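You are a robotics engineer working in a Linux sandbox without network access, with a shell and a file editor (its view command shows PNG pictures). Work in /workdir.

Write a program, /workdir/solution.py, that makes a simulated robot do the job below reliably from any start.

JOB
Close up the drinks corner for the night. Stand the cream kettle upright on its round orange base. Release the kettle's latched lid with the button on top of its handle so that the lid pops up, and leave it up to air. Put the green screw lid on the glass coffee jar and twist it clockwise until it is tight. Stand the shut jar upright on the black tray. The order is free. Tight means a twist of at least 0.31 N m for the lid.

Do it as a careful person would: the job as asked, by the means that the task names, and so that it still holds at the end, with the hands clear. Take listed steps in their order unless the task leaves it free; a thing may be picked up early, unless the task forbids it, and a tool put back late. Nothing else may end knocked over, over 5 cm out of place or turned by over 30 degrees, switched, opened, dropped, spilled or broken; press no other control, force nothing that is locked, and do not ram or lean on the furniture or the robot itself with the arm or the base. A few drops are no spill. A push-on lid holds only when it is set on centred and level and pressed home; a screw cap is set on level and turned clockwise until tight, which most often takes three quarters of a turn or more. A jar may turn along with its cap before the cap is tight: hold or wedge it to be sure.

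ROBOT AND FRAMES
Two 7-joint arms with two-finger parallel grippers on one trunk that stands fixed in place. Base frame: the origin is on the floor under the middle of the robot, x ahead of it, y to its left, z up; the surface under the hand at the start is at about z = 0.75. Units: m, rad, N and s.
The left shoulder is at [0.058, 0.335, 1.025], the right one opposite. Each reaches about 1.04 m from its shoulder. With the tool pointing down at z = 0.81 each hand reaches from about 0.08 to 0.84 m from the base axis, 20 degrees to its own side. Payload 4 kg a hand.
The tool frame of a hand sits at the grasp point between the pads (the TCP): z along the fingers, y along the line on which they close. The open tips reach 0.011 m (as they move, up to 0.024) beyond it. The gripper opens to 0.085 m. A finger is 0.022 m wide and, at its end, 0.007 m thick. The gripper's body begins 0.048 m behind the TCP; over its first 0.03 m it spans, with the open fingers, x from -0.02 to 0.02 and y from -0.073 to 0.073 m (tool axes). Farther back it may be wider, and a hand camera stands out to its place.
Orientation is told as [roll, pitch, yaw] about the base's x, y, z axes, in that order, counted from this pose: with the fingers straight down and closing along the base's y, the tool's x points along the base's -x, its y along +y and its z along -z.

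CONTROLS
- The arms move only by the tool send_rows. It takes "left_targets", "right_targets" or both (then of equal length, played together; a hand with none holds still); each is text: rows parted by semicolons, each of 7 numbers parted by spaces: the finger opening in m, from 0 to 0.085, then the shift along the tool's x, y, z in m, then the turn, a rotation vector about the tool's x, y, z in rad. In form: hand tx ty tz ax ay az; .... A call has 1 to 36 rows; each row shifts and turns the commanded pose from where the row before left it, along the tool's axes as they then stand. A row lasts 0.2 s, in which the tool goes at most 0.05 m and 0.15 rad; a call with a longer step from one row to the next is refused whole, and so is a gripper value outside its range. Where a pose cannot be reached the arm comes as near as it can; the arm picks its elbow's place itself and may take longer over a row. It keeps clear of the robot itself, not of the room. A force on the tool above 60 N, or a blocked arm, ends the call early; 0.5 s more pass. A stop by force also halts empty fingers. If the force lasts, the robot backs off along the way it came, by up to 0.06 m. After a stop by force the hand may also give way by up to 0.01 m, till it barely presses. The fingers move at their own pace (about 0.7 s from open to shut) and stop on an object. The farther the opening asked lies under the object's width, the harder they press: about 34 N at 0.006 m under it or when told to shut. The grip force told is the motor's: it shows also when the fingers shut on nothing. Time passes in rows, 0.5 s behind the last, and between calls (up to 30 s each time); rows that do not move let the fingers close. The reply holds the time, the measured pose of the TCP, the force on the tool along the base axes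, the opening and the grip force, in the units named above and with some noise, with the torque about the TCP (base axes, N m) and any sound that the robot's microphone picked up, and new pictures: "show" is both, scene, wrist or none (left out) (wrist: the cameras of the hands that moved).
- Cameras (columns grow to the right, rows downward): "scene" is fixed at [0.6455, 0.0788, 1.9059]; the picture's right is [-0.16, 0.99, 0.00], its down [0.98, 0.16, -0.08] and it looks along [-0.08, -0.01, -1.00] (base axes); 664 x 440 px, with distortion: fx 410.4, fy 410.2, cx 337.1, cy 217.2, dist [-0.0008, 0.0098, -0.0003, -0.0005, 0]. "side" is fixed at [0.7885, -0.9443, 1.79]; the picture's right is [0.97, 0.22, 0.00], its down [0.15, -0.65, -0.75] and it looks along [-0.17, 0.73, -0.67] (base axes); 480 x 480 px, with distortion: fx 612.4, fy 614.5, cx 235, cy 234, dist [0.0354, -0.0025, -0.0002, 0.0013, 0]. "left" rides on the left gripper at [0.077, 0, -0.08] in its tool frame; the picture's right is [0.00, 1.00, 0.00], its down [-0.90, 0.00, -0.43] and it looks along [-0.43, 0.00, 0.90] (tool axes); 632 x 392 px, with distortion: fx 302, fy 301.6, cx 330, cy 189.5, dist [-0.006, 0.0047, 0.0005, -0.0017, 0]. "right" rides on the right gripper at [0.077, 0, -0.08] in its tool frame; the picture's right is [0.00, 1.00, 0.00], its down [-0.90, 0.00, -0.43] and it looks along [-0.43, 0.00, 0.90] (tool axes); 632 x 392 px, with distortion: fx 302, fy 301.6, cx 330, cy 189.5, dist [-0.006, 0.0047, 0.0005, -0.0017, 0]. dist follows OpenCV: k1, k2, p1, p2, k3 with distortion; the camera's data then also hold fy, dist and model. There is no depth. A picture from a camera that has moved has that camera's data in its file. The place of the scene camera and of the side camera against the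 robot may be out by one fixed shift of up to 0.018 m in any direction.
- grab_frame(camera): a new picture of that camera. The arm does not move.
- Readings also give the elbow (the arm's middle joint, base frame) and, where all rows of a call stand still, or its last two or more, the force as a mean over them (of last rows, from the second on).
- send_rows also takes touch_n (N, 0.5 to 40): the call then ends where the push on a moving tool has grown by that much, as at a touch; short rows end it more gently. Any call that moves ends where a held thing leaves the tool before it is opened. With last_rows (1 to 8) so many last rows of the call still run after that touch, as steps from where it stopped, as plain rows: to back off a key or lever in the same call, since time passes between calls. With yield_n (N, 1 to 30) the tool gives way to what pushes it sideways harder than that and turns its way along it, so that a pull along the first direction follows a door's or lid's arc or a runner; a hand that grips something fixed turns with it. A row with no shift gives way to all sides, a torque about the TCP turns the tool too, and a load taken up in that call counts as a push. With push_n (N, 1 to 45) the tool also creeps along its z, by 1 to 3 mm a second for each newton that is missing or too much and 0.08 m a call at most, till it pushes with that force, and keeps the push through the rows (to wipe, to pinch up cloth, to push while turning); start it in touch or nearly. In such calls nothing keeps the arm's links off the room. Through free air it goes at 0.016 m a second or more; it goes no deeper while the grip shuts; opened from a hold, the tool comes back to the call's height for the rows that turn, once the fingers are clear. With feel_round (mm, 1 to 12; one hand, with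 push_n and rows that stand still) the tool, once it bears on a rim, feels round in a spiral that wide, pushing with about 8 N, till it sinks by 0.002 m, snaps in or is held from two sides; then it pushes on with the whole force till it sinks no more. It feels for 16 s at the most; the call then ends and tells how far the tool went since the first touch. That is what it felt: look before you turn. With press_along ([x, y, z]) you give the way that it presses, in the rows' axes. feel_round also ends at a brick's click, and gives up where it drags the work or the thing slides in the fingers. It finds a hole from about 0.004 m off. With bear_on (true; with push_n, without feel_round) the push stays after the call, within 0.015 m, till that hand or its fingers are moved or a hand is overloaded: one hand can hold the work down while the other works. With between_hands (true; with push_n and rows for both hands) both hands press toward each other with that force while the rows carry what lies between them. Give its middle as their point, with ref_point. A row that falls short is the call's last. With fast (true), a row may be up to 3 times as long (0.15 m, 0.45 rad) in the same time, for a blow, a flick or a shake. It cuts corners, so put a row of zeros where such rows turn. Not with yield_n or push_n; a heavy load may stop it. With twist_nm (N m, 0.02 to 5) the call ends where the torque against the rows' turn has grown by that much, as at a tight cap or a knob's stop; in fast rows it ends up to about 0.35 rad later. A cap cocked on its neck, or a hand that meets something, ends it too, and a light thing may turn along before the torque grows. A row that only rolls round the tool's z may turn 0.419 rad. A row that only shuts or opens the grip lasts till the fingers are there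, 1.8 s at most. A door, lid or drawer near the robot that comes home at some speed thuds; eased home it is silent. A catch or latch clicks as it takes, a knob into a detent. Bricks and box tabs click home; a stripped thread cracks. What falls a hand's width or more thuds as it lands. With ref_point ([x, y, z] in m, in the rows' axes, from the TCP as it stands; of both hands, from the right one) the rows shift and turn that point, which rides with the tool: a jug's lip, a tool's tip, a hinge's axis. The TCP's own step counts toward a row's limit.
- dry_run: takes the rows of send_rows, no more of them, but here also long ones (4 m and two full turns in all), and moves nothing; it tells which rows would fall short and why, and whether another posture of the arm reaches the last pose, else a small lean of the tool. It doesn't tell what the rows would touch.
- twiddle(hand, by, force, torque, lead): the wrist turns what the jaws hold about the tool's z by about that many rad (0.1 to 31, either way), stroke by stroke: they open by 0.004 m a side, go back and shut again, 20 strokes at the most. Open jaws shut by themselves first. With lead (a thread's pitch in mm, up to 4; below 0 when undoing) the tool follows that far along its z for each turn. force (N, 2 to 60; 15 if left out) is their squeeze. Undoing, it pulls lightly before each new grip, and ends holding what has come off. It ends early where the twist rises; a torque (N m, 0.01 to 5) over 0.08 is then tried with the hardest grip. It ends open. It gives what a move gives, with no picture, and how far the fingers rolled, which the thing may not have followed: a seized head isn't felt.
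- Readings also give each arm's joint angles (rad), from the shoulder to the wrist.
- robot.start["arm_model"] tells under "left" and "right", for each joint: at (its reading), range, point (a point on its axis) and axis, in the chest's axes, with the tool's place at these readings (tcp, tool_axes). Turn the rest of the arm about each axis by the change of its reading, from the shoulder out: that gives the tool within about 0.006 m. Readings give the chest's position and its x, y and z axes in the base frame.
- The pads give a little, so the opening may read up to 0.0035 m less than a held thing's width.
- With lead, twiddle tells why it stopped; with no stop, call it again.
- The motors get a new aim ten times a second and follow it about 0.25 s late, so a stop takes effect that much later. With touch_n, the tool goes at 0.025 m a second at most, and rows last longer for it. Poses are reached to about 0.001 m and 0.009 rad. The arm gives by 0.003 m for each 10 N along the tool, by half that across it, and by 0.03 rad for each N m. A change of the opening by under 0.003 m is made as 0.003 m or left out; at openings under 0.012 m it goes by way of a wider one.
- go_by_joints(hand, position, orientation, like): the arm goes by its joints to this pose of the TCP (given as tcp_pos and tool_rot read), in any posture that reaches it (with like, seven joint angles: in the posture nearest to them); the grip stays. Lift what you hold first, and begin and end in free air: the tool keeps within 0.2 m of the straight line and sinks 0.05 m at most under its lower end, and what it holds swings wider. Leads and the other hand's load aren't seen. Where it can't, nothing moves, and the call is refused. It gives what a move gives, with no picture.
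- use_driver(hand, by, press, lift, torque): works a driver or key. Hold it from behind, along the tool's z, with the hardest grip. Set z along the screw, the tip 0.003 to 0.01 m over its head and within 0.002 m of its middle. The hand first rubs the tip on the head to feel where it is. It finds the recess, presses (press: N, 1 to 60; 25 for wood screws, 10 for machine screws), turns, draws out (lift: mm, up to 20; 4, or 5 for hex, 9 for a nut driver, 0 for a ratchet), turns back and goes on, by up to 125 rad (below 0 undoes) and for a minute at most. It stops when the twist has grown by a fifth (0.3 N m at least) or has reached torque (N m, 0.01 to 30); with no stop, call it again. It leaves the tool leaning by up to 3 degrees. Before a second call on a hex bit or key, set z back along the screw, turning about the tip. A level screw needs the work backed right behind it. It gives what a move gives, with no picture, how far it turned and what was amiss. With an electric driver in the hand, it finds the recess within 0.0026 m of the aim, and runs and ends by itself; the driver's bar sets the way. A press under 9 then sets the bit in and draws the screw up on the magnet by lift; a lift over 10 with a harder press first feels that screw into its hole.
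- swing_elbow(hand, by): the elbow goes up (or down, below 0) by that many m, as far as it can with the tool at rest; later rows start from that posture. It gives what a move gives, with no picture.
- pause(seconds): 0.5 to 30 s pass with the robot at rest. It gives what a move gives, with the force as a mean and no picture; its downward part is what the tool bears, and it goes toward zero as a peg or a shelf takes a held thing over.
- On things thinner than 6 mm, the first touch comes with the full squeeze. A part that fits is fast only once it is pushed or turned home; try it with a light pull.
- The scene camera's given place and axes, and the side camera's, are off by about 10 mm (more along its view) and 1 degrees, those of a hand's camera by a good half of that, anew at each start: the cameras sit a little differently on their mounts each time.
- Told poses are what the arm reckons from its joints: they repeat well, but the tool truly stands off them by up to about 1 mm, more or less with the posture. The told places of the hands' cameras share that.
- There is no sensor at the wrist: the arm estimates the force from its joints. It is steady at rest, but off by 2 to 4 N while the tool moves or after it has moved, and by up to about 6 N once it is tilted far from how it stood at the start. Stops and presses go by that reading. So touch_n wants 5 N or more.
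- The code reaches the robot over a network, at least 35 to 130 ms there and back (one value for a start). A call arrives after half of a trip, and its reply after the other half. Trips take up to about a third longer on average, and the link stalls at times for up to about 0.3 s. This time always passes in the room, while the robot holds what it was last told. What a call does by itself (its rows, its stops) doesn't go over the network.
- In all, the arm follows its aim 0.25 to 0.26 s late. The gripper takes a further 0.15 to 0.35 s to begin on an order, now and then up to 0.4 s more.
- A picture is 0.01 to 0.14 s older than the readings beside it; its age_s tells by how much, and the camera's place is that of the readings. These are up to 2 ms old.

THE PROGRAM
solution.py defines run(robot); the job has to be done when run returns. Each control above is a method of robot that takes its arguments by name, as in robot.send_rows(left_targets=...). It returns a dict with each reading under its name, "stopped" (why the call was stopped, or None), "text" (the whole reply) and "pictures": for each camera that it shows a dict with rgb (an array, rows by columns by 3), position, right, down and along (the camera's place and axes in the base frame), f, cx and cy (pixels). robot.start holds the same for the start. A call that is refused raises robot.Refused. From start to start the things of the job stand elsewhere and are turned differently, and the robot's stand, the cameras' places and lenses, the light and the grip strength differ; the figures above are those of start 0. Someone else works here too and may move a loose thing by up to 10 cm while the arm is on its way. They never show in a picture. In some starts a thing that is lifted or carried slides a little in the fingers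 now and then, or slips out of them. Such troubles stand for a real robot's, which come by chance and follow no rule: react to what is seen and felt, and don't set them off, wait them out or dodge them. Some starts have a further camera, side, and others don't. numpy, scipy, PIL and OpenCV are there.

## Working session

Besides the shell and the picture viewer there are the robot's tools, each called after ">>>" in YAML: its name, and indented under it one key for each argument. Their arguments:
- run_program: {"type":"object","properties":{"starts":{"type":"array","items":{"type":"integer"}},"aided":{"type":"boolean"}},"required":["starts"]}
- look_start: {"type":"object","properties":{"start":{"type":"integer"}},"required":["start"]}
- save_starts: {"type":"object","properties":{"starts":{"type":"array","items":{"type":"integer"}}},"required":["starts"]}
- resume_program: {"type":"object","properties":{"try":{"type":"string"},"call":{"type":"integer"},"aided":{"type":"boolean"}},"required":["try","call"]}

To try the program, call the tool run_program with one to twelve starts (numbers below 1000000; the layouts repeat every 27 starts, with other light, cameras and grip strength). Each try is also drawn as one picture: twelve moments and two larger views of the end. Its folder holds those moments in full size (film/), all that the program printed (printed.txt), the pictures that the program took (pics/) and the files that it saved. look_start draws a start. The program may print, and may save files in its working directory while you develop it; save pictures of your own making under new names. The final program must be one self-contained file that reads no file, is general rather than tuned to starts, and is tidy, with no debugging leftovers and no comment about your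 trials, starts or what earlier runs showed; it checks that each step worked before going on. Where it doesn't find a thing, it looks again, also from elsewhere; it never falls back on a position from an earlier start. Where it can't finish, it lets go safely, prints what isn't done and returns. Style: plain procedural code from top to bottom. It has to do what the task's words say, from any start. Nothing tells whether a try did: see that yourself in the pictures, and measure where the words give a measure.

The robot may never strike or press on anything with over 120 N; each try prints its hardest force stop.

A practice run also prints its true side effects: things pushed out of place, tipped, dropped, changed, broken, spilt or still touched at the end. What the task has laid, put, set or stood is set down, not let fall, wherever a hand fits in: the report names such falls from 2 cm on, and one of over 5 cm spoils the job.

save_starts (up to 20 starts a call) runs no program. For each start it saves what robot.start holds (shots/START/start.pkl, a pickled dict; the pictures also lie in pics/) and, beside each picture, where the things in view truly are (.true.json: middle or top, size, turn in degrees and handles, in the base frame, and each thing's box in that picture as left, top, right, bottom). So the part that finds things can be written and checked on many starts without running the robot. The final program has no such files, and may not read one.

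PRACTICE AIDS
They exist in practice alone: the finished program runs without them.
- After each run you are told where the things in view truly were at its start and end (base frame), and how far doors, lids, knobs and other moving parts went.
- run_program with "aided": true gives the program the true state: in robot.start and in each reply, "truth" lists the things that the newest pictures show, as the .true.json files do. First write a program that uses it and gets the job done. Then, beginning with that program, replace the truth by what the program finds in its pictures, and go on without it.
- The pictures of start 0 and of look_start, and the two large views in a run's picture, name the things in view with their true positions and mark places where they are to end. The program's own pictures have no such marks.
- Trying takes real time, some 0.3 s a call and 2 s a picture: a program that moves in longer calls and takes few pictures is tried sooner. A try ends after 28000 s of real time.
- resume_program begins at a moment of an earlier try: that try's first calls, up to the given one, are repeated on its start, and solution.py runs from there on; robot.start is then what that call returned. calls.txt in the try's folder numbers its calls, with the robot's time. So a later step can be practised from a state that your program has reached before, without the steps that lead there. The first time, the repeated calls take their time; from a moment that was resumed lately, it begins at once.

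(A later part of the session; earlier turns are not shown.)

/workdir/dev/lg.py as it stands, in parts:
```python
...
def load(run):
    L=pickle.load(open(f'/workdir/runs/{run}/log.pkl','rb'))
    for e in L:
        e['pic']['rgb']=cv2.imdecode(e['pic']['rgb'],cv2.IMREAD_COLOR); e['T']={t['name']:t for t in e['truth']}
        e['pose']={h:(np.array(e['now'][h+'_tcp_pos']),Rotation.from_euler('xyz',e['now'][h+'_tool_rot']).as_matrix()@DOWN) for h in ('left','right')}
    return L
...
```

```bash
cd /workdir; cat dev/src/e_jar.py dev/src/f_kettle.py dev/src/g_run.py
```

```text
# ---------------------------------------------------------------- the jar

STROKE = np.radians(95)
LID_GRIP = 0.002                    # the TCP over the top of the held lid


def bearing(hand, place):
    shoulder = job.arms[hand].shoulder
    return np.arctan2(place[1] - shoulder[1], place[0] - shoulder[0])


def jar_grip(jar, heading):
    return shifted((jar[:3] + 0.055 * UP, aim(heading, 73)), back=0.006)


def jar_load(grip_pose, jar):
    return SimpleNamespace(weight=2.5, radius=JAR_RADIUS + 0.005, middle=grip_pose[1].T @ (jar[:3] + 0.055 * UP - grip_pose[0]))


def jar_approach(jar, heading):
    grip_pose = jar_grip(jar, heading)
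    before = grip_pose[0] - 0.075 * along(heading), grip_pose[1]
    return [shifted(before, rise=0.09), shifted(before, rise=0.045), before, grip_pose]


def strokes(jar, heading):
    """Poses of the left hand on the lid, narrow side to the right hand, through one clockwise stroke."""
    return [(jar[:3] + (SHUT_HEIGHT + LID_GRIP) * UP, aim(heading + a)) for a in np.linspace(STROKE, -STROKE, 7) / 2]


def tray_ways(jar, heading, tray):
    """Choices (penalty, poses) for carrying the held jar over the rim to the tray's floor and letting go."""
    lifted = jar[:3] + (TRAY_RIM + 0.016) * UP
    choices = []
    for off in (0, 0.06, -0.06):
        spot = tray[:3] + off * along(tray[3])
        for final in (heading, *np.radians([60, 85, 110])):
            down = jar_grip(spot + TRAY_FLOOR * UP, final)
            for detour in (0.0, 0.1):
                poses = through(jar_grip(lifted, heading), jar_grip(lifted - detour * along(heading), heading),
                                jar_grip(np.r_[spot[:2], lifted[2]], final))
                choices.append((0.3 * abs(final - heading) + 8 * abs(off) + 3 * detour, poses + [down, shifted(down, 0.06)]))
    return choices


def lid_approach(lid, **conditions):
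    top = lid[:3] + (LID_HEIGHT + LID_GRIP) * UP
    choices = [(0.2 * abs(heading - 1.5), [(top + rise * UP, aim(heading)) for rise in (0.15, 0.11, 0.07, 0.0)])
               for heading in np.radians(np.arange(-60, 151, 30))]
    return easiest("left", choices, opening=0.075, **conditions)


def jar_plan(jar, screwing):
    """The side from which the right hand takes the jar, and routes there that leave the left hand room
    to turn the lid and, if possible, to fetch it afterwards, and that lead on to the tray."""
    rated = []
    for heading in np.radians(np.arange(-20, 131, 15)):
        left = routes("left", strokes(jar, heading), 0.065, past=["jar"], other=REST["right"])
        for strain, way in left[:9:4] if screwing else [(0, [REST["left"]])]:
            if right := routes("right", jar_approach(jar, heading), past=["jar"], other=way[::3]):
                strain += right[0][0] + 0.2 * abs(heading - bearing("right", jar))
                strain += screwing and not lid_approach(job.places["lid"], other=right[0][1][-1])
                rated.append((strain, heading, way[::3], right))
    rated.sort(key=lambda choice: choice[0])
    for _, heading, left, right in rated:
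        for _, onward in sorted(tray_ways(jar, heading, job.places["tray"]), key=lambda choice: choice[0]):
            whole = routes("right", jar_approach(jar, heading) + onward, past=["jar"], other=REST["left"])
            if found := [route for route in whole if clearance("right", route[1][3], OPEN, None, ["jar"], left) > 0]:
                return heading, found
    if not rated or not screwing:
        raise Setback("the jar stands where the hands can't work on it")
    return rated[0][1], rated[0][3]


def check_lid():
    if abs(job.now["left_grip_width"] - 2 * LID_RADIUS) > 0.004:
        job.holds["left"] = None
        raise Setback("the lid is not between the fingers")


def check_jar():
    if abs(job.now["right_grip_width"] - 2 * JAR_RADIUS) > 0.008:
        job.holds["right"] = None
        raise Setback("the jar is not between the fingers")


def take_jar(screwing):
    """Close the right hand round the jar, watched by the left camera; return the hand's heading."""
    jar = locate("jar")
    heading, found = jar_plan(jar, screwing)
    poses = jar_approach(jar, heading)
    if screwing and not lid_approach(job.places["lid"], other=nearest_first("right", found)[0][3]):
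        pick_lid()
    rest("left")
    grip("right", OPEN)
    way = travel("right", poses[0], found)
    for q, pose in zip(way[1:3], poses[1:3]):
        by_joints("right", q, pose)
    if apart(locate("jar", heading), jar) > 0.015:
        raise Setback("the jar has been moved")
    reach("right", jar_grip(job.places["jar"], heading), step=0.01, touch_n=15)
    job.holds["right"], job.taken_at["right"] = "jar", job.aimed["right"]
    grip("right", 0.0)
    check_jar()
    confirm("jar")
    return heading


def pick_lid():
    poses = lid_approach(job.places["lid"])
    if poses is None:
        raise Setback("the lid lies out of reach")
    grip("left", 0.075)
    approach("left", poses, opening=0.075)
    reach("left", poses[2])
    lid = confirm("lid")
    reach("left", (lid[:3] + (LID_HEIGHT + LID_GRIP) * UP, poses[3][1]), step=0.01, touch_n=15)
    job.holds["left"], job.taken_at["left"] = "lid", job.aimed["left"]
    grip("left", 0.0)
    check_lid()
    reach("left", shifted(job.aimed["left"], rise=0.15))
    check_lid()


def set_lid_on(heading):
    """Lower the lid over the jar's neck, level and centred."""
    jar = job.places["jar"]
    start = strokes(jar, heading)[0]
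    approach("left", [shifted(start, rise=0.06), shifted(start, rise=0.03), *strokes(jar, heading)], opening=0.065, past=["jar"])
    check_lid()
    slid = lid_in_hand()
    on = start[0] - start[1] @ slid, start[1]
    reach("left", shifted(on, rise=0.033))
    slide("left", shifted(on, rise=-0.012), step=0.004, touch_n=7)
    if pose_of("left")[0][2] - lid_in_hand()[2] > start[0][2] + 0.009:
        raise Setback("the lid did not go over the neck")
    return start


def twist_on_jar():
    """The clockwise torque that the holding hand takes from the jar."""
    return -job.now["right_moment"][2]


def screw_tight(heading):
    """Turn stroke by stroke; the last of the way in short steps that never turn back."""
    for _ in range(14):
        idle, twists = twist_on_jar(), []
        end = aim(heading - STROKE / 2)
        slide("left", (job.aimed["left"][0], end), turn=0.06, push_n=6, twist_nm=0.25)
        while len(twists) < 4 or twists[-1] < 0.36 or max(twists[-3:]) > max(twists[:-3]) + 0.02:
            twists.append(twist_on_jar() - idle)
            left_over = turn_of(job.aimed["left"][1] @ end.T)[2]
            if twists[-1] >= TIGHT:
                return twists[-1]
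            if left_over < (0.04 if twists[-1] < 0.15 else -0.3):
                break
            reach("left", (job.aimed["left"][0], spin(-0.06 * UP) @ job.aimed["left"][1]), turn=0.031)
        else:
            return max(twists)
        check_jar()
        job.holds["left"] = None
        grip("left", 0.064)
        reach("left", (job.lid_on[0], aim(heading + STROKE / 2)), turn=0.14)
        grip("left", 0.0)
        check_lid()
    raise Setback("the lid turns without getting tight")


def close_jar():
    heading = take_jar(screwing=True)
    if job.holds["left"] != "lid":
        pick_lid()
    job.lid_on = set_lid_on(heading)
    twist = screw_tight(heading)
    job.holds["left"] = None
    grip("left", 0.075)
    withdraw("left", 0.09)
    print(f"lid screwed on with {twist:.2f} N m")


def jar_to_tray():
    if job.holds["right"] != "jar":
        take_jar(screwing=False)
    jar, grip_pose = job.places["jar"], job.aimed["right"]
    heading = np.arctan2(grip_pose[1][1, 2], grip_pose[1][0, 2])
    tray = locate("tray")
    rest("left")
    conditions = dict(opening=2 * JAR_RADIUS, load=jar_load(grip_pose, jar), past=["jar"])
    poses = easiest("right", tray_ways(jar, heading, tray), **conditions)
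    if poses is None:
        raise Setback("the right arm finds no way to the tray")
    reach("right", poses[0], step=0.01)
    carry("right", poses[:-2], poses[-2:], jar_sunk, **conditions)
    if not slide("right", shifted(poses[-2], rise=jar_sunk() - 0.015), step=0.004, touch_n=7):
        raise Setback("the jar did not meet the tray")
    jar_sunk()
    job.holds["right"] = None
    grip("right", OPEN)
    job.places["jar"] = np.r_[(poses[-2][0] + poses[-2][1] @ conditions["load"].middle)[:2], TABLE + TRAY_FLOOR, 0]
    withdraw("right", 0.06)
    rest("right")
    locate("jar")


# ---------------------------------------------------------------- the kettle

# The fingers take the handle's upright bar from the side, one through the loop. The hand is rolled so that
# the inner finger bears high on the bar and the outer one low: that lever keeps the full kettle level.
HANDLE_TILT, HANDLE_ROLL = 68, np.radians(36)
HANDLE_WIDTH = (BAR_THICK + PAD_WIDTH * np.sin(HANDLE_ROLL)) / np.cos(HANDLE_ROLL)
CARRY = TABLE + BASE_HEIGHT + PLUG_HEIGHT + 0.018
PULL_LIMIT = 0.04                   # how far the base may be drawn toward the robot


def handle_grip(kettle, side):
    R = aim(kettle[3] + side * np.pi / 2, HANDLE_TILT) @ spin(side * HANDLE_ROLL * UP)
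    return shifted((kettle[:3] + BAR * along(kettle[3]) + 0.087 * UP, R), back=0.007)


def handle_approach(kettle, side):
    grip_pose = handle_grip(kettle, side)
    return [shifted(grip_pose, 0.07, 0.09), shifted(grip_pose, 0.07, 0.045), shifted(grip_pose, 0.07), grip_pose]


def kettle_conditions(side):
    p, R = handle_grip(np.zeros(4), side)
    load = SimpleNamespace(weight=KETTLE_WEIGHT, radius=KETTLE_RADIUS, middle=R.T @ (0.06 * UP - p))
    return dict(opening=HANDLE_WIDTH, load=load, past=["kettle"])


def carry_poses(kettle, goal, side):
    """Lift, turn on the spot, go in a bow that keeps the handle from the things beside it, and lower."""
    begin = wrap(kettle[3] + side * np.pi / 2) - side * np.pi / 2
    places = [np.r_[kettle[:2], CARRY, a] for a in np.linspace(begin, goal[3], int(abs(goal[3] - begin) / 0.2) + 2)]
    way = goal[:2] - kettle[:2]
    bow = np.array([0.3 * way[0], min(way[1], 0.1)])
    for t in np.linspace(0, 1, int(np.linalg.norm(way) / 0.045) + 2)[1:]:
        places.append(np.r_[kettle[:2] + 2 * t * (1 - t) * bow + t * t * way, CARRY, goal[3]])
    return [handle_grip(place, side) for place in places + [goal]]


def seat_choices(base, side, most):
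    """The least pull on the base that lets the shoulder bear the kettle there, and the places it then has."""
    for pull in np.arange(0, most + 0.001, 0.01):
        spot = base[:3] - pull * along(bearing("left", base)) + BASE_HEIGHT * UP
        headings = bearing("left", base) + np.radians(np.arange(-20, 21, 8) + (40 if side < 0 else -4))
        goals = [np.r_[spot, heading - side * np.pi / 2] for heading in headings]
        rated = [(found[0][0], i) for i, goal in enumerate(goals)
                 if (found := routes("left", [handle_grip(goal, side)], **kettle_conditions(side)))]
        if rated:
            return pull, [goals[i] for _, i in sorted(rated)]
    return None, []


def carry_plan(kettle, seats):
    """The easiest (strain, side, pull, goal) for carrying the kettle from a place; None if there is none."""
    plans = []
    for side, (pull, goals) in seats.items():
        if goals and routes("left", handle_approach(kettle, side), **kettle_conditions(side)):
            for goal in goals[:3]:
                poses = handle_approach(kettle, side) + carry_poses(kettle, goal, side)
                if found := routes("left", poses, **kettle_conditions(side)):
                    plans.append((found[0][0] + 60 * pull, side, pull, goal))
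                    break
    return min(plans, key=lambda plan: plan[0], default=None)


def turn_kettle(kettle, seats):
    """Pinch the handle from behind and slide the kettle round on the table to where it can be lifted."""
    def pinch(place, tilt, roll):
        return place[:3] + BAR * along(place[3]) + (0.122 - 0.0005 * tilt) * UP, aim(place[3] + np.pi, tilt) @ spin(roll * UP)

    moves = [(pull, np.radians(angle)) for pull in (0, 0.06, 0.12, 0.18) for angle in range(-120, 121, 20)]
    for pull, angle in sorted(moves, key=lambda move: 10 * move[0] + abs(move[1]))[1:]:
        goal = kettle + np.r_[-pull * along(bearing("left", kettle)), angle]
        plan = carry_plan(goal, seats)
        if not plan or plan[0] - 60 * plan[2] > 1.5:
            continue
        places = [kettle + t * (goal - kettle) for t in np.linspace(0, 1, int(max(pull / 0.03, abs(angle) / 0.15)) + 2)]
        choices = [(0.01 * abs(tilt - 30), [shifted(pinch(kettle, tilt, roll), 0.07, rise) for rise in (0.04, 0)]
                    + [pinch(place, tilt, roll) for place in places])
                   for tilt, roll in ((45, 0), (25, 0), (0, 0), (0, np.pi), (-20, np.pi))]
        if poses := easiest("left", choices, opening=0.05, past=["kettle"]):
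            break
    else:
        raise Setback("the kettle stands where it can't be taken")
    grip("left", 0.05)
    approach("left", poses, opening=0.05, past=["kettle"])
    reach("left", poses[1])
    confirm("kettle")
    reach("left", poses[2], step=0.01, touch_n=15)
    grip("left", 0.0)
    for pose in poses[3:]:
        reach("left", pose, step=0.008, turn=0.04)
    job.places["kettle"] = goal
    grip("left", 0.05)
    withdraw("left")


def pull_base(base, pull):
    """Draw the base a little toward the shoulder by its centre plug."""
    toward = -pull * along(bearing("left", base))

    def pinch(place, R):
        return place[:3] + (BASE_HEIGHT + 0.0015) * UP - R @ [-PAD_WIDTH / 2, 0, 0.0232], R

    choices = []
    for tilt in (38, 45, 55):
        for off in (0.0, -0.25, 0.25, -0.5, 0.5):
            p, R = pinch(base, aim(bearing("left", base) + off, tilt))
            choices.append((0.5 * abs(off) + 0.02 * abs(tilt - 45), [(p + rise * UP, R) for rise in (0.16, 0.11, 0.06, 0.0)] + [(p + toward, R)]))
    poses = easiest("left", choices, opening=0.055)
    if poses is None:
        raise Setback("the base lies out of reach")
    grip("left", 0.055)
    approach("left", poses, 3, opening=0.055)
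    base = confirm("base")
    p, R = pinch(base, poses[3][1])
    reach("left", (p + 0.015 * UP, R))
    slide("left", (p, R), step=0.004, touch_n=8)
    if grip("left", 0.0) > 0.01:
        reach("left", (job.aimed["left"][0] + toward, R), step=0.004)
        job.places["base"] = base + np.r_[toward, 0]
    grip("left", 0.055)
    reach("left", shifted(job.aimed["left"], rise=0.17))


def check_handle():
    if not -0.004 < job.now["left_grip_width"] - HANDLE_WIDTH < 0.005 or job.now["left_grasp_force"] < 4:
        raise Setback("the handle does not sit well between the fingers")


def take_kettle(kettle, side, goal):
    """Close the left hand on the handle; return where the kettle then stands."""
    poses = handle_approach(kettle, side)
    onward = carry_poses(kettle, goal, side)
    grip("left", OPEN)
    approach("left", poses + onward, 3, **kettle_conditions(side))
    kettle = confirm("kettle")
    grip_pose = handle_grip(kettle, side)
    grip("left", HANDLE_WIDTH + 0.009)
    reach("left", shifted(grip_pose, 0.045), step=0.01)
    reach("left", grip_pose, step=0.005, touch_n=12)
    job.holds["left"], job.taken_at["left"] = "kettle", grip_pose
    grip("left", HANDLE_WIDTH - 0.0025)
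    check_handle()
    return kettle


def seat_kettle(seat):
    """Lower the kettle over the base's plug; where it lands on the plug, try round about."""
    offsets = [np.zeros(3)] + [r * along(a + r * 50) for r, n in ((0.006, 6), (0.011, 10)) for a in np.arange(n) * 2 * np.pi / n]
    for offset in offsets:
        reach("left", shifted((seat[0] + offset, seat[1]), rise=kettle_sunk() + PLUG_HEIGHT + 0.005), step=0.005)
        if not lower("left", 0.036):
            break
        height = pose_of("left")[0][2] - kettle_sunk() - seat[0][2]
        print("height %.1f" % (height * 1000), end=" ")
        if abs(height) < 0.005:
            return lower("left", 0.006, lag=0.005)
        if height < 0:
            break
        reach("left", shifted(job.aimed["left"], rise=0.011), step=0.005)
    raise Setback("the kettle did not sink onto its base")


def kettle_to_base():
    for _ in range(5):
        base = locate("base")
        job.base_home = base if job.base_home is None else job.base_home
        job.arms["left"].room = max(job.arms["left"].room, base[1] + BASE_RADIUS + 0.012)
        seats = {side: seat_choices(base, side, PULL_LIMIT - apart(base, job.base_home)) for side in (1, -1)}
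        kettle = locate("kettle")
        plan = carry_plan(kettle, seats)
        if plan is None:
            turn_kettle(kettle, seats)
        elif plan[2] > 0:
            pull_base(base, min(plan[2] + 0.005, PULL_LIMIT - apart(base, job.base_home)))
        else:
            break
    else:
        raise Setback("the arm can't carry the kettle as far as its base")
    _, side, _, goal = plan
    kettle = take_kettle(kettle, side, goal)
    poses = carry_poses(kettle, goal, side)
    reach("left", poses[0], step=0.005)
    carry("left", poses[:-1], poses[-1:], kettle_sunk, **kettle_conditions(side))
    seat_kettle(poses[-1])
    job.holds["left"], job.places["kettle"] = None, goal
    grip("left", HANDLE_WIDTH + 0.009)
    withdraw("left")


def pop_lid():
    kettle = locate("kettle")

    def on_button(place, R):
        return place[:3] + BUTTON * along(place[3]) + BUTTON_HEIGHT * UP - R @ [-PAD_WIDTH / 2, 0, 0.0245], R

    choices = []
    for side in (1, -1):
        for off in (0.0, 0.35):
            for tilt in (35, 45, 55, 65):
                pose = on_button(kettle, aim(kettle[3] + side * (np.pi / 2 + off), tilt))
                choices.append((0.02 * abs(tilt - 45) + off, [shifted(pose, 0.05, 0.04), shifted(pose, rise=0.015), pose]))
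    poses = easiest("left", choices, opening=0.0, past=["kettle"])
    if poses is None:
        raise Setback("the lid's button is out of reach")
    grip("left", 0.0)
    approach("left", poses, opening=0.0, past=["kettle"])
    kettle = confirm("kettle")
    pose = on_button(kettle, poses[2][1])
    reach("left", shifted(pose, rise=0.008), step=0.015)
    slide("left", shifted(pose, rise=-0.01), step=0.002, touch_n=8)
    away = pose[0] + 0.03 * UP + 0.02 * along(kettle[3]), pose[1]
    slide("left", away, step=0.01)
    slide("left", shifted(away, 0.1, 0.03))
    job.lid_up = True


# ---------------------------------------------------------------- the job

def set_up(robot):
    job.robot, job.now = robot, robot.start
    job.arms = {hand: model_arm(robot.start, hand) for hand in OTHER}
    job.aimed = {hand: pose_of(hand) for hand in OTHER}
    job.opening = dict.fromkeys(OTHER, OPEN)
    job.holds, job.taken_at = dict.fromkeys(OTHER), {}
    job.places, job.mount = {}, np.zeros(6)
    job.lid_up, job.base_home = False, None


def run(robot):
    set_up(robot)
    rest("right")
    survey()
    calibrate()
    close_jar()
    jar_to_tray()
    kettle_to_base()
    pop_lid()
    locate("kettle")
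```

```bash
cd /workdir; cat dev/src/z_truth.py dev/vis.py dev/lg.py dev/fake.py
```

```text
# ---- practice: truth in place of vision
import pickle
LOG=[]; TRUTH={}
def snap(tag='',cam='left'):
    r=job.robot.grab_frame(camera=cam)
    for t in r.get('truth',[]): TRUTH[t['name']]=t
    if 'pictures' in r:
        pic=dict(r['pictures'][cam]); pic['rgb']=cv2.imencode('.png',pic['rgb'])[1]
        LOG.append(dict(tag=tag,cam=cam,pic=pic,truth=r.get('truth',[]),now={k:v for k,v in job.now.items() if k not in ('pictures','truth','arm_model')}))
        pickle.dump(LOG,open('log.pkl','wb'))
def true_place(name):
    n={'lid':'lid','jar':'coffee jar','tray':'leather tray','base':'kettle base','kettle':'electric kettle'}[name]
    if n not in TRUTH: return None
    t=TRUTH[n]; c=np.array(t.get('centre',t.get('top')),float); yaw=np.radians(t.get('yaw',0))
    if name=='kettle': c=c-0.017*along(yaw)
    return np.r_[c[:2],t['foot_top_z'][0] if name in('kettle','jar','lid') else TABLE,yaw]
def survey():
    for t in job.robot.start.get('truth',[]): TRUTH[t['name']]=t
    for x,y,d in SURVEY:
        look_at(np.array([x,y,TABLE]),d); snap('survey')
    for n in VIEWS: job.places[n]=true_place(n)
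def calibrate():
    lid=job.places['lid']
    for hd,tilt,d,ang in ((-60,16,0.25,0.28),(20,40,0.32,0.28),(0,10,0.36,0.1),(70,20,0.25,0.35),(110,16,0.28,0.28)):
        try: approach('left',[view_pose(lid[:3]+LID_HEIGHT*UP,np.radians(hd),tilt,d,ang)]); snap('calib')
        except Setback as e: print('calib',hd,e)
def locate(name,heading=None):
    for i in range(3):
        g=job.places[name]; h,d,a=VIEWS[name]
        look_at(g[:3]+h*UP,d,a,heading); snap('locate '+name); job.places[name]=p=true_place(name)
        if apart(p,g)>0.003: print('MOVED',name,np.round(g,3),np.round(p,3),job.now['clock'])
        if apart(p,g)<0.02: return p
def confirm(name):
    g=job.places[name]; snap('confirm '+name); job.places[name]=p=true_place(name)
    if apart(p,g)>0.003: print('MOVED at confirm',name,np.round(g,3),np.round(p,3),job.now['clock'])
    if apart(p,g)>0.01: raise Setback('moved')
    return p
def note(*a): print(*a,end=' ')
def mm(v): return np.round(np.array(v)*1000).astype(int)
def lid_in_hand():
    snap('lid in hand'); snap('lid over jar','right'); p,R=pose_of('left'); c=np.array(TRUTH['lid']['centre'])+0.013*UP; m=R.T@(c-p)-[0,0,LID_GRIP]
    if np.abs(m).max()>0.002: note('LID SLID',mm(m),TRUTH['lid'].get('tilt'))
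    return np.zeros(3) if np.abs(m).max()<0.002 else m
REF={}
def jar_sunk():
    check_jar(); snap('jar in hand','right'); p,R=pose_of('right'); m=R.T@(np.array(TRUTH['lid']['centre'])-p); REF.setdefault('jar',m); d=R@(m-REF['jar'])
    if np.abs(d-REF.get('jd',0)).max()>0.002: note('JAR SLID',mm(d),TRUTH['coffee jar'].get('tilt'))
    REF['jd']=d; return -d[2]
def kettle_sunk():
    snap('kettle in hand'); p,R=pose_of('left'); m=R.T@(np.array(TRUTH['kettle lid button']['centre'])-p); REF.setdefault('k',m); d=R@(m-REF['k'])
    if np.abs(d-REF.get('kd',0)).max()>0.002: note('KETTLE SLID',mm(d),TRUTH['electric kettle'].get('tilt'),job.now['left_grip_width'])
    check_handle(); REF['kd']=d; return -d[2]
_take=take_kettle
def take_kettle(kettle,side,goal):
    job.side=side; k=_take(kettle,side,goal); kettle_sunk(); snap('kettle taken','scene'); note('side',side,job.now['left_grip_width'],job.now['left_grasp_force']); return k
_seat=seat_kettle
def seat_kettle(seat):
    snap('kettle over','scene'); note('off',mm(true_place('kettle')-true_place('base'))[:2]); _seat(seat)
_twist=twist_on_jar
def twist_on_jar():
    t=_twist(); note('%d:%.2f/%.2f'%(np.degrees(turn_of(pose_of('left')[1]@aim(0).T)[2]),t,job.now['left_moment'][2])); return t
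_screw=screw_tight
def screw_tight(h):
    snap('lid set','right'); y=TRUTH['lid'].get('yaw'),TRUTH['coffee jar'].get('yaw'); note('grip',job.now['right_grasp_force']); r=_screw(h); snap('lid tight','right'); note('turned',(y[0]-TRUTH['lid'].get('yaw'))%360,(y[1]-TRUTH['coffee jar'].get('yaw')+180)%360-180,TRUTH['lid']['centre'][2]); return r
def traced(f):
    def g(*a,**k):
        r=f(*a,**k); print('[%s %.0fs]'%(f.__name__,job.now['clock']),end=' '); return r
    return g
for _n in ('turn_kettle','pull_base','seat_kettle'): globals()[_n]=traced(globals()[_n])
_run=run
def run(robot):
    try: _run(robot)
    except Setback as e:
        import traceback; print('SETBACK',e,[f.name for f in traceback.extract_tb(e.__traceback__)][2:]); snap('fail'); snap('fail','scene')
import sys,glob,os,time; sys.path.insert(0,'/workdir/dev'); sys.path.insert(0,'/workdir')
from lg import *
import solution as Z
np.set_printoptions(precision=1,suppress=True,linewidth=220)
NAMES={'lid':'lid','jar':'coffee jar','tray':'leather tray','base':'kettle base','kettle':'electric kettle'}
def runs(pat='02[23]_*'): return [os.path.basename(os.path.dirname(p)) for p in sorted(glob.glob(f'/workdir/runs/{pat}/log.pkl'))]
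def truth(L,i,name):
    for j in sorted(range(len(L)),key=lambda j:abs(j-i+0.1)):
        T=L[j]['T']
        if NAMES[name] in T:
            t=T[NAMES[name]]; c=np.array(t.get('centre',t.get('top')),float); yaw=np.radians(t.get('yaw',0))
            if name=='kettle': c=np.array(T['kettle lid']['centre']) if 'kettle lid' in T and T['kettle lid']['centre'][2]-c[2]<0.09 else c-0.017*Z.along(yaw)
            return np.r_[c[:2],t['foot_top_z'][0] if name in('kettle','jar','lid') else 0.75,yaw]
XY=np.array([1,1,0,0.])
def calib(L):
    I=[i for i,e in enumerate(L) if e['tag']=='calib']
    if not I: return np.zeros(6),0
    V=[Z.view_of(L[i]['pic']) for i in I]; g=truth(L,I[0],'lid'); F=[Z.fit('lid',[v],g,0.02*XY) for v in V]
    return Z.mount_error(V,[f[0] for f in F])
def draw(view,name,place,zoom=2,half=None):
    im=(255*(view.rgb.clip(0,255)/255)**0.7).astype(np.uint8); im=cv2.resize(im,None,fx=zoom,fy=zoom,interpolation=cv2.INTER_CUBIC); A=[]
    for part in Z.SHAPES[name]:
        Rz=Z.spin(-place[3]*Z.UP); P=place[:3]+part.points@Rz; N=part.normals@Rz; r=P-view.position; l=((r*N).sum(2)/np.abs(r[...,2])).argmax(0); P=P[l,np.arange(len(l))]
        for u in (Z.pixels(view,P)+0.5)*zoom-0.5: cv2.circle(im,tuple(int(round(x)) for x in u),1,(255,0,255),-1); A.append(u)
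    if half:
        c=((np.min(A,0)+np.max(A,0))/2).astype(int).clip(0,np.array(im.shape[1::-1])); im=cv2.copyMakeBorder(im,half,half,half,half,0)[c[1]:c[1]+2*half,c[0]:c[0]+2*half]
    return im
if __name__=='__main__':
  for r in runs(*sys.argv[1:2]):
    L=load(r); t=time.time(); m,res=calib(L); print(r,m[:3]*1000,np.degrees(m[3:])*10,'res %.2f'%res,'%.1fs'%(time.time()-t))
    out=[]
    for i,e in enumerate(L):
        w=e['tag'].split()
        if w[0] in('locate','confirm') and e['cam']=='left':
            n=w[1]; g=truth(L,i,n); v=Z.view_of(e['pic'],m)
            if n=='jar' and g[2]>0.752: continue
            if n=='kettle' and i==len(L)-1: continue
            p,s=Z.fit(n,[v],g+[0.003,-0.002,0,0.02*(n in('kettle','tray'))],[0.02,0.02,0,0.2*(n in('kettle','tray'))]); d=p-g
            out.append('%s%s %.1f,%.1f%s %.2f'%(w[0][0],n[0].upper(),d[0]*1000,d[1]*1000,',%.1f°'%np.degrees(d[3]) if n=='kettle' else '',s))
    print('   ',' | '.join(out))
import pickle,numpy as np,cv2,sys
from scipy.spatial.transform import Rotation
DOWN=np.diag([-1.,1,-1])
def load(run):
    L=pickle.load(open(f'/workdir/runs/{run}/log.pkl','rb'))
    for e in L:
        e['pic']['rgb']=cv2.imdecode(e['pic']['rgb'],cv2.IMREAD_COLOR); e['T']={t['name']:t for t in e['truth']}
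        e['pose']={h:(np.array(e['now'][h+'_tcp_pos']),Rotation.from_euler('xyz',e['now'][h+'_tool_rot']).as_matrix()@DOWN) for h in ('left','right')}
    return L
def sheet(ims,cols=3,scale=0.75,out='/workdir/tmp/v.png',labels=None):
    ims=[cv2.resize(i,None,fx=scale,fy=scale,interpolation=cv2.INTER_AREA if scale<1 else cv2.INTER_CUBIC) for i in ims]
    H=max(i.shape[0] for i in ims); W=max(i.shape[1] for i in ims); rows=-(-len(ims)//cols); S=np.zeros((rows*H,cols*W,3),np.uint8)
    for k,i in enumerate(ims):
        if i.ndim==2: i=np.dstack([i]*3)
        i=np.ascontiguousarray(i)
        if labels: cv2.putText(i,str(labels[k]),(3,13),0,0.45,(255,0,255),1)
        S[k//cols*H:k//cols*H+i.shape[0],k%cols*W:k%cols*W+i.shape[1]]=i
    cv2.imwrite(out,S[...,::-1])
if __name__=='__main__':
    L=load(sys.argv[1]); sel=[(i,e) for i,e in enumerate(L) if len(sys.argv)<3 or any(t in e['tag'] for t in sys.argv[2].split(','))]
    sheet([e['pic']['rgb'] for i,e in sel],4 if len(sel)>9 else 3,0.6 if len(sel)>9 else 0.8,labels=[f"{i} {e['tag']}" for i,e in sel])
"""Kinematic stand-in to test planning on all layouts."""
import sys,pickle,time,traceback,numpy as np
sys.path.insert(0,'/workdir')
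import solution as Z
LAY=pickle.load(open('/workdir/tmp/lay.pkl','rb'))
class Fake:
    class Refused(Exception): pass
    def __init__(s,n,lay=None):
        s.start=pickle.load(open(f'/workdir/shots/{n}/start.pkl','rb')); s.st=dict(s.start); s.L=lay or LAY[n%27]
        s.arm={h:Z.model_arm(s.start,h) for h in Z.OTHER}; s.q={h:np.array(s.start[h+'_joint angles']) for h in Z.OTHER}; s.turn=0; s.t=0; s.calls=0; s.worst=9; s.sing=9
    def out(s,stopped=None):
        s.calls+=1; r=dict(s.st); r['stopped']=stopped; r['clock']=s.t
        for h in Z.OTHER:
            p,R,_,_=Z.chain(s.arm[h],s.q[h]); r[h+'_tcp_pos']=p[0]; r[h+'_tool_rot']=Z.Rotation.from_matrix(R[0]@Z.DOWN).as_euler('xyz'); r[h+'_joint angles']=s.q[h]
        return r
    def ik(s,h,q,p,R):
        for _ in range(4):
            tp,tR,P,W=Z.chain(s.arm[h],q); J=np.concatenate([np.cross(W[0],tp[0]-P[0]),W[0]],1).T
            e=np.r_[p-tp[0],Z.turn_of(R@tR[0].T)]; q=q+J.T@np.linalg.solve(J@J.T+1e-5*np.eye(6),e)
        return q
    def go_by_joints(s,hand,position,orientation,like):
        q=s.ik(hand,np.array(like),np.array(position),Z.Rotation.from_euler('xyz',orientation).as_matrix()@Z.DOWN); s.t+=0.7+2.5*np.abs(q-s.q[hand]).max(); s.q[hand]=q; return s.out()
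    def send_rows(s,**k):
        h='left' if 'left_targets' in k else 'right'; p,R=(v[0] for v in Z.chain(s.arm[h],s.q[h])[:2]); stop=None
        for row in k[h+'_targets'].split(';'):
            v=np.array(row.split(),float); assert np.linalg.norm(v[1:4])<=0.05 and np.linalg.norm(v[4:])<=0.15
            if h=='left' and v[0]==0 and Z.job.holds['right']=='jar' and p[2]<0.875: s.turn+=v[6]
            if 'twist_nm' in k and s.turn>4.8: stop='twist'; break
            p=p+R@v[1:4]; R=R@Z.spin(v[4:]); s.q[h]=s.ik(h,s.q[h],p,R); s.t+=0.2
            q=s.q[h]; sl=np.minimum(q-s.arm[h].range[:,0],s.arm[h].range[:,1]-q).min()
            if sl<0.04 or abs(q[5])<0.12: print('!row',h,sys._getframe(3).f_code.co_name,sys._getframe(4).f_code.co_name,np.round(q,2),end=' ')
        held=Z.job.holds[h]; w=v[0]
        if held=='lid' or (w==0 and h=='left' and Z.job.lid_stage): w=max(w,0.053)
        elif held=='jar': w=max(w,0.064)
        elif w==0: w=0.02
        s.st[h+'_grip_width']=w; s.st[h+'_grasp_force']=20
        if k.get('touch_n')==7: stop='touch'
        return s.out(stop)
    def grab_frame(s,camera): return {}
def patch(F):
    Z.job.lid_stage=True
    def tp(name):
        if name in Z.job.places: return Z.job.places[name]
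        v=F.L[name]; return np.r_[v[:2],0.75,v[2] if len(v)>2 else 0]
    Z.true_place=tp; Z.lid_in_hand=lambda: np.zeros(3); Z.jar_sunk=Z.kettle_sunk=lambda: 0.0
    def seat(seat): print('tq',Z.shoulder_torque(Z.job.arms['left'],Z.joints('left'),Z.kettle_conditions(Z.job.side)['load']).round(1),'pulled %.3f'%Z.apart(Z.job.places['base'],Z.job.base_home),end=' '); Z.reach('left',seat)
    Z.seat_kettle=seat; Z.screw_tight=Z._screw
    Z.twist_on_jar=lambda: max(0,F.turn-4.6)*1.15
if __name__=='__main__':
  import io,contextlib,re
  for n in (map(int,sys.argv[1].split(',')) if len(sys.argv)>1 else range(27)):
    F=Fake(n); patch(F); t=time.time(); o=io.StringIO()
    try:
        with contextlib.redirect_stdout(o): Z._run(F)
        res='ok'
    except Z.Setback as e: res='FAIL %s @ %s'%(e,[f.name for f in traceback.extract_tb(e.__traceback__)][2:])
    txt=re.sub(r'\[(pick_lid|take_jar|set_lid_on|screw_tight|jar_to_tray|seat_kettle|pop_lid) \d+s\] |lid screwed on.*|kettle taken|left_el.*|0.0\d+ 20 |right_.*|[^\[\]]*chest.*','',o.getvalue()).replace('\n',' ')
    print(n,res,'%ds %d calls cpu %.0f'%(F.t,F.calls,time.time()-t),txt[:330])
```

View /workdir/start0/pics/000_scene.png

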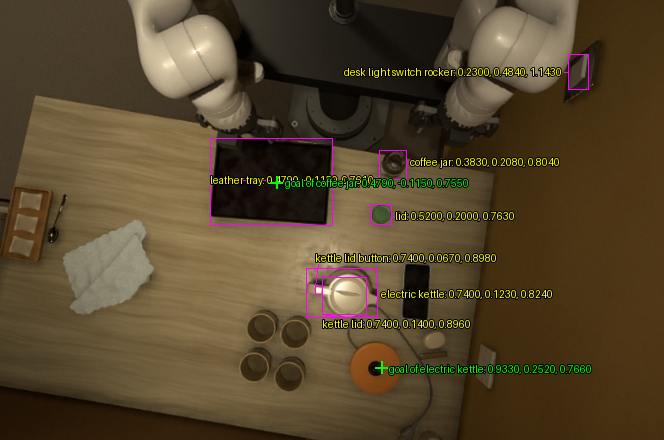

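```bash
cd /workdir; ls runs; python3 dev/lg.py 023_start4; python3 - <<'E'
import sys; sys.path.insert(0,'dev')
from lg import *
L=load('023_start4'); print([(i,e['tag']) for i,e in enumerate(L)])
for t in L[0]['truth']: print(t)
E
```

```text
003_start0
004_start0
005_start0
006_start0
007_start6
008_start6
009_start0
010_start0
011_start0
012_start0
013_start0
014_start1
015_start1
016_start1
017_start1
018_start1
019_start1
020_start1
021_start1
022_start12
022_start2
022_start3
023_start11
023_start14
023_start20
023_start24
023_start26
023_start4
023_start5
023_start8
024_start24
[(0, 'survey'), (1, 'survey'), (2, 'calib'), (3, 'calib'), (4, 'calib'), (5, 'calib'), (6, 'calib'), (7, 'locate jar'), (8, 'locate jar'), (9, 'confirm jar'), (10, 'confirm lid'), (11, 'lid in hand'), (12, 'lid over jar'), (13, 'lid in hand'), (14, 'lid over jar'), (15, 'lid set'), (16, 'lid tight'), (17, 'locate tray'), (18, 'jar in hand'), (19, 'jar in hand'), (20, 'jar in hand'), (21, 'jar in hand'), (22, 'jar in hand'), (23, 'jar in hand'), (24, 'jar in hand'), (25, 'jar in hand'), (26, 'jar in hand'), (27, 'locate jar'), (28, 'locate base'), (29, 'locate kettle'), (30, 'confirm kettle'), (31, 'locate base'), (32, 'locate kettle'), (33, 'confirm kettle'), (34, 'kettle in hand'), (35, 'kettle taken'), (36, 'kettle in hand'), (37, 'kettle in hand'), (38, 'kettle in hand'), (39, 'kettle in hand'), (40, 'kettle in hand'), (41, 'kettle in hand'), (42, 'kettle in hand'), (43, 'kettle in hand'), (44, 'kettle in hand'), (45, 'kettle in hand'), (46, 'kettle in hand'), (47, 'kettle in hand'), (48, 'kettle in hand'), (49, 'kettle in hand'), (50, 'kettle in hand'), (51, 'kettle over'), (52, 'kettle in hand'), (53, 'kettle in hand'), (54, 'locate kettle'), (55, 'confirm kettle'), (56, 'locate kettle')]
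{'name': 'electric kettle', 'centre': [0.639, 0.148, 0.824], 'size': [0.172, 0.124, 0.147], 'yaw': 28.0, 'tilt': 0, 'foot_top_z': [0.75, 0.897], 'handles': [[0.708, 0.185, 0.838]]}
{'name': 'kettle base', 'top': [0.912, 0.405, 0.766], 'size': [0.124, 0.124], 'yaw': -90.0}
{'name': 'kettle lid', 'centre': [0.624, 0.14, 0.896], 'handles': [[0.622, 0.132, 0.901]], 'moves': 'turns', 'axis': [-0.47, 0.88, 0.0], 'pivot': [0.678, 0.169, 0.898], 'now': 0.0, 'shut_open': [0.0, 80.0]}
{'name': 'coffee jar', 'centre': [0.337, 0.051, 0.804], 'size': [0.065, 0.065, 0.108], 'yaw': -63.0, 'tilt': 0, 'foot_top_z': [0.75, 0.858]}
{'name': 'tea tray', 'top': [0.502, -0.185, 0.755], 'size': [0.31, 0.212], 'yaw': -79.0}
{'name': 'teaspoon', 'centre': [0.632, -0.678, 0.757], 'size': [0.14, 0.029, 0.014], 'yaw': -2.0, 'tilt': 0, 'foot_top_z': [0.75, 0.764], 'handles': [[0.612, -0.678, 0.757]]}
{'name': 'cleaning cloth', 'centre': [0.745, -0.511, 0.755], 'corners': [[0.876, -0.57, 0.754], [0.748, -0.392, 0.772], [0.597, -0.462, 0.751], [0.733, -0.645, 0.751]], 'top_z': 0.773, 'own_corners': [[0.597, -0.462, 0.751], [0.733, -0.645, 0.751], [0.876, -0.57, 0.754], [0.744, -0.392, 0.773]], 'lies_open': 0.66}
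{'name': 'tea bag', 'centre': [0.597, -0.76, 0.76], 'corners': [[0.62, -0.787, 0.76], [0.617, -0.73, 0.76], [0.574, -0.733, 0.76], [0.577, -0.79, 0.76]], 'top_z': 0.764}
{'name': 'tea bag', 'centre': [0.66, -0.758, 0.76], 'corners': [[0.681, -0.787, 0.76], [0.682, -0.73, 0.76], [0.639, -0.729, 0.76], [0.638, -0.786, 0.76]], 'top_z': 0.764}
{'name': 'bamboo dish', 'centre': [0.66, -0.758, 0.757], 'size': [0.105, 0.2, 0.014], 'yaw': -89.0, 'tilt': 0, 'foot_top_z': [0.75, 0.764]}
{'name': 'kettle lid button', 'centre': [0.688, 0.174, 0.898], 'handles': [[0.688, 0.174, 0.9]], 'moves': 'slides', 'axis': [0.0, 0.0, -1.0], 'now': -0.0, 'shut_open': [0.0, 0.003]}
```

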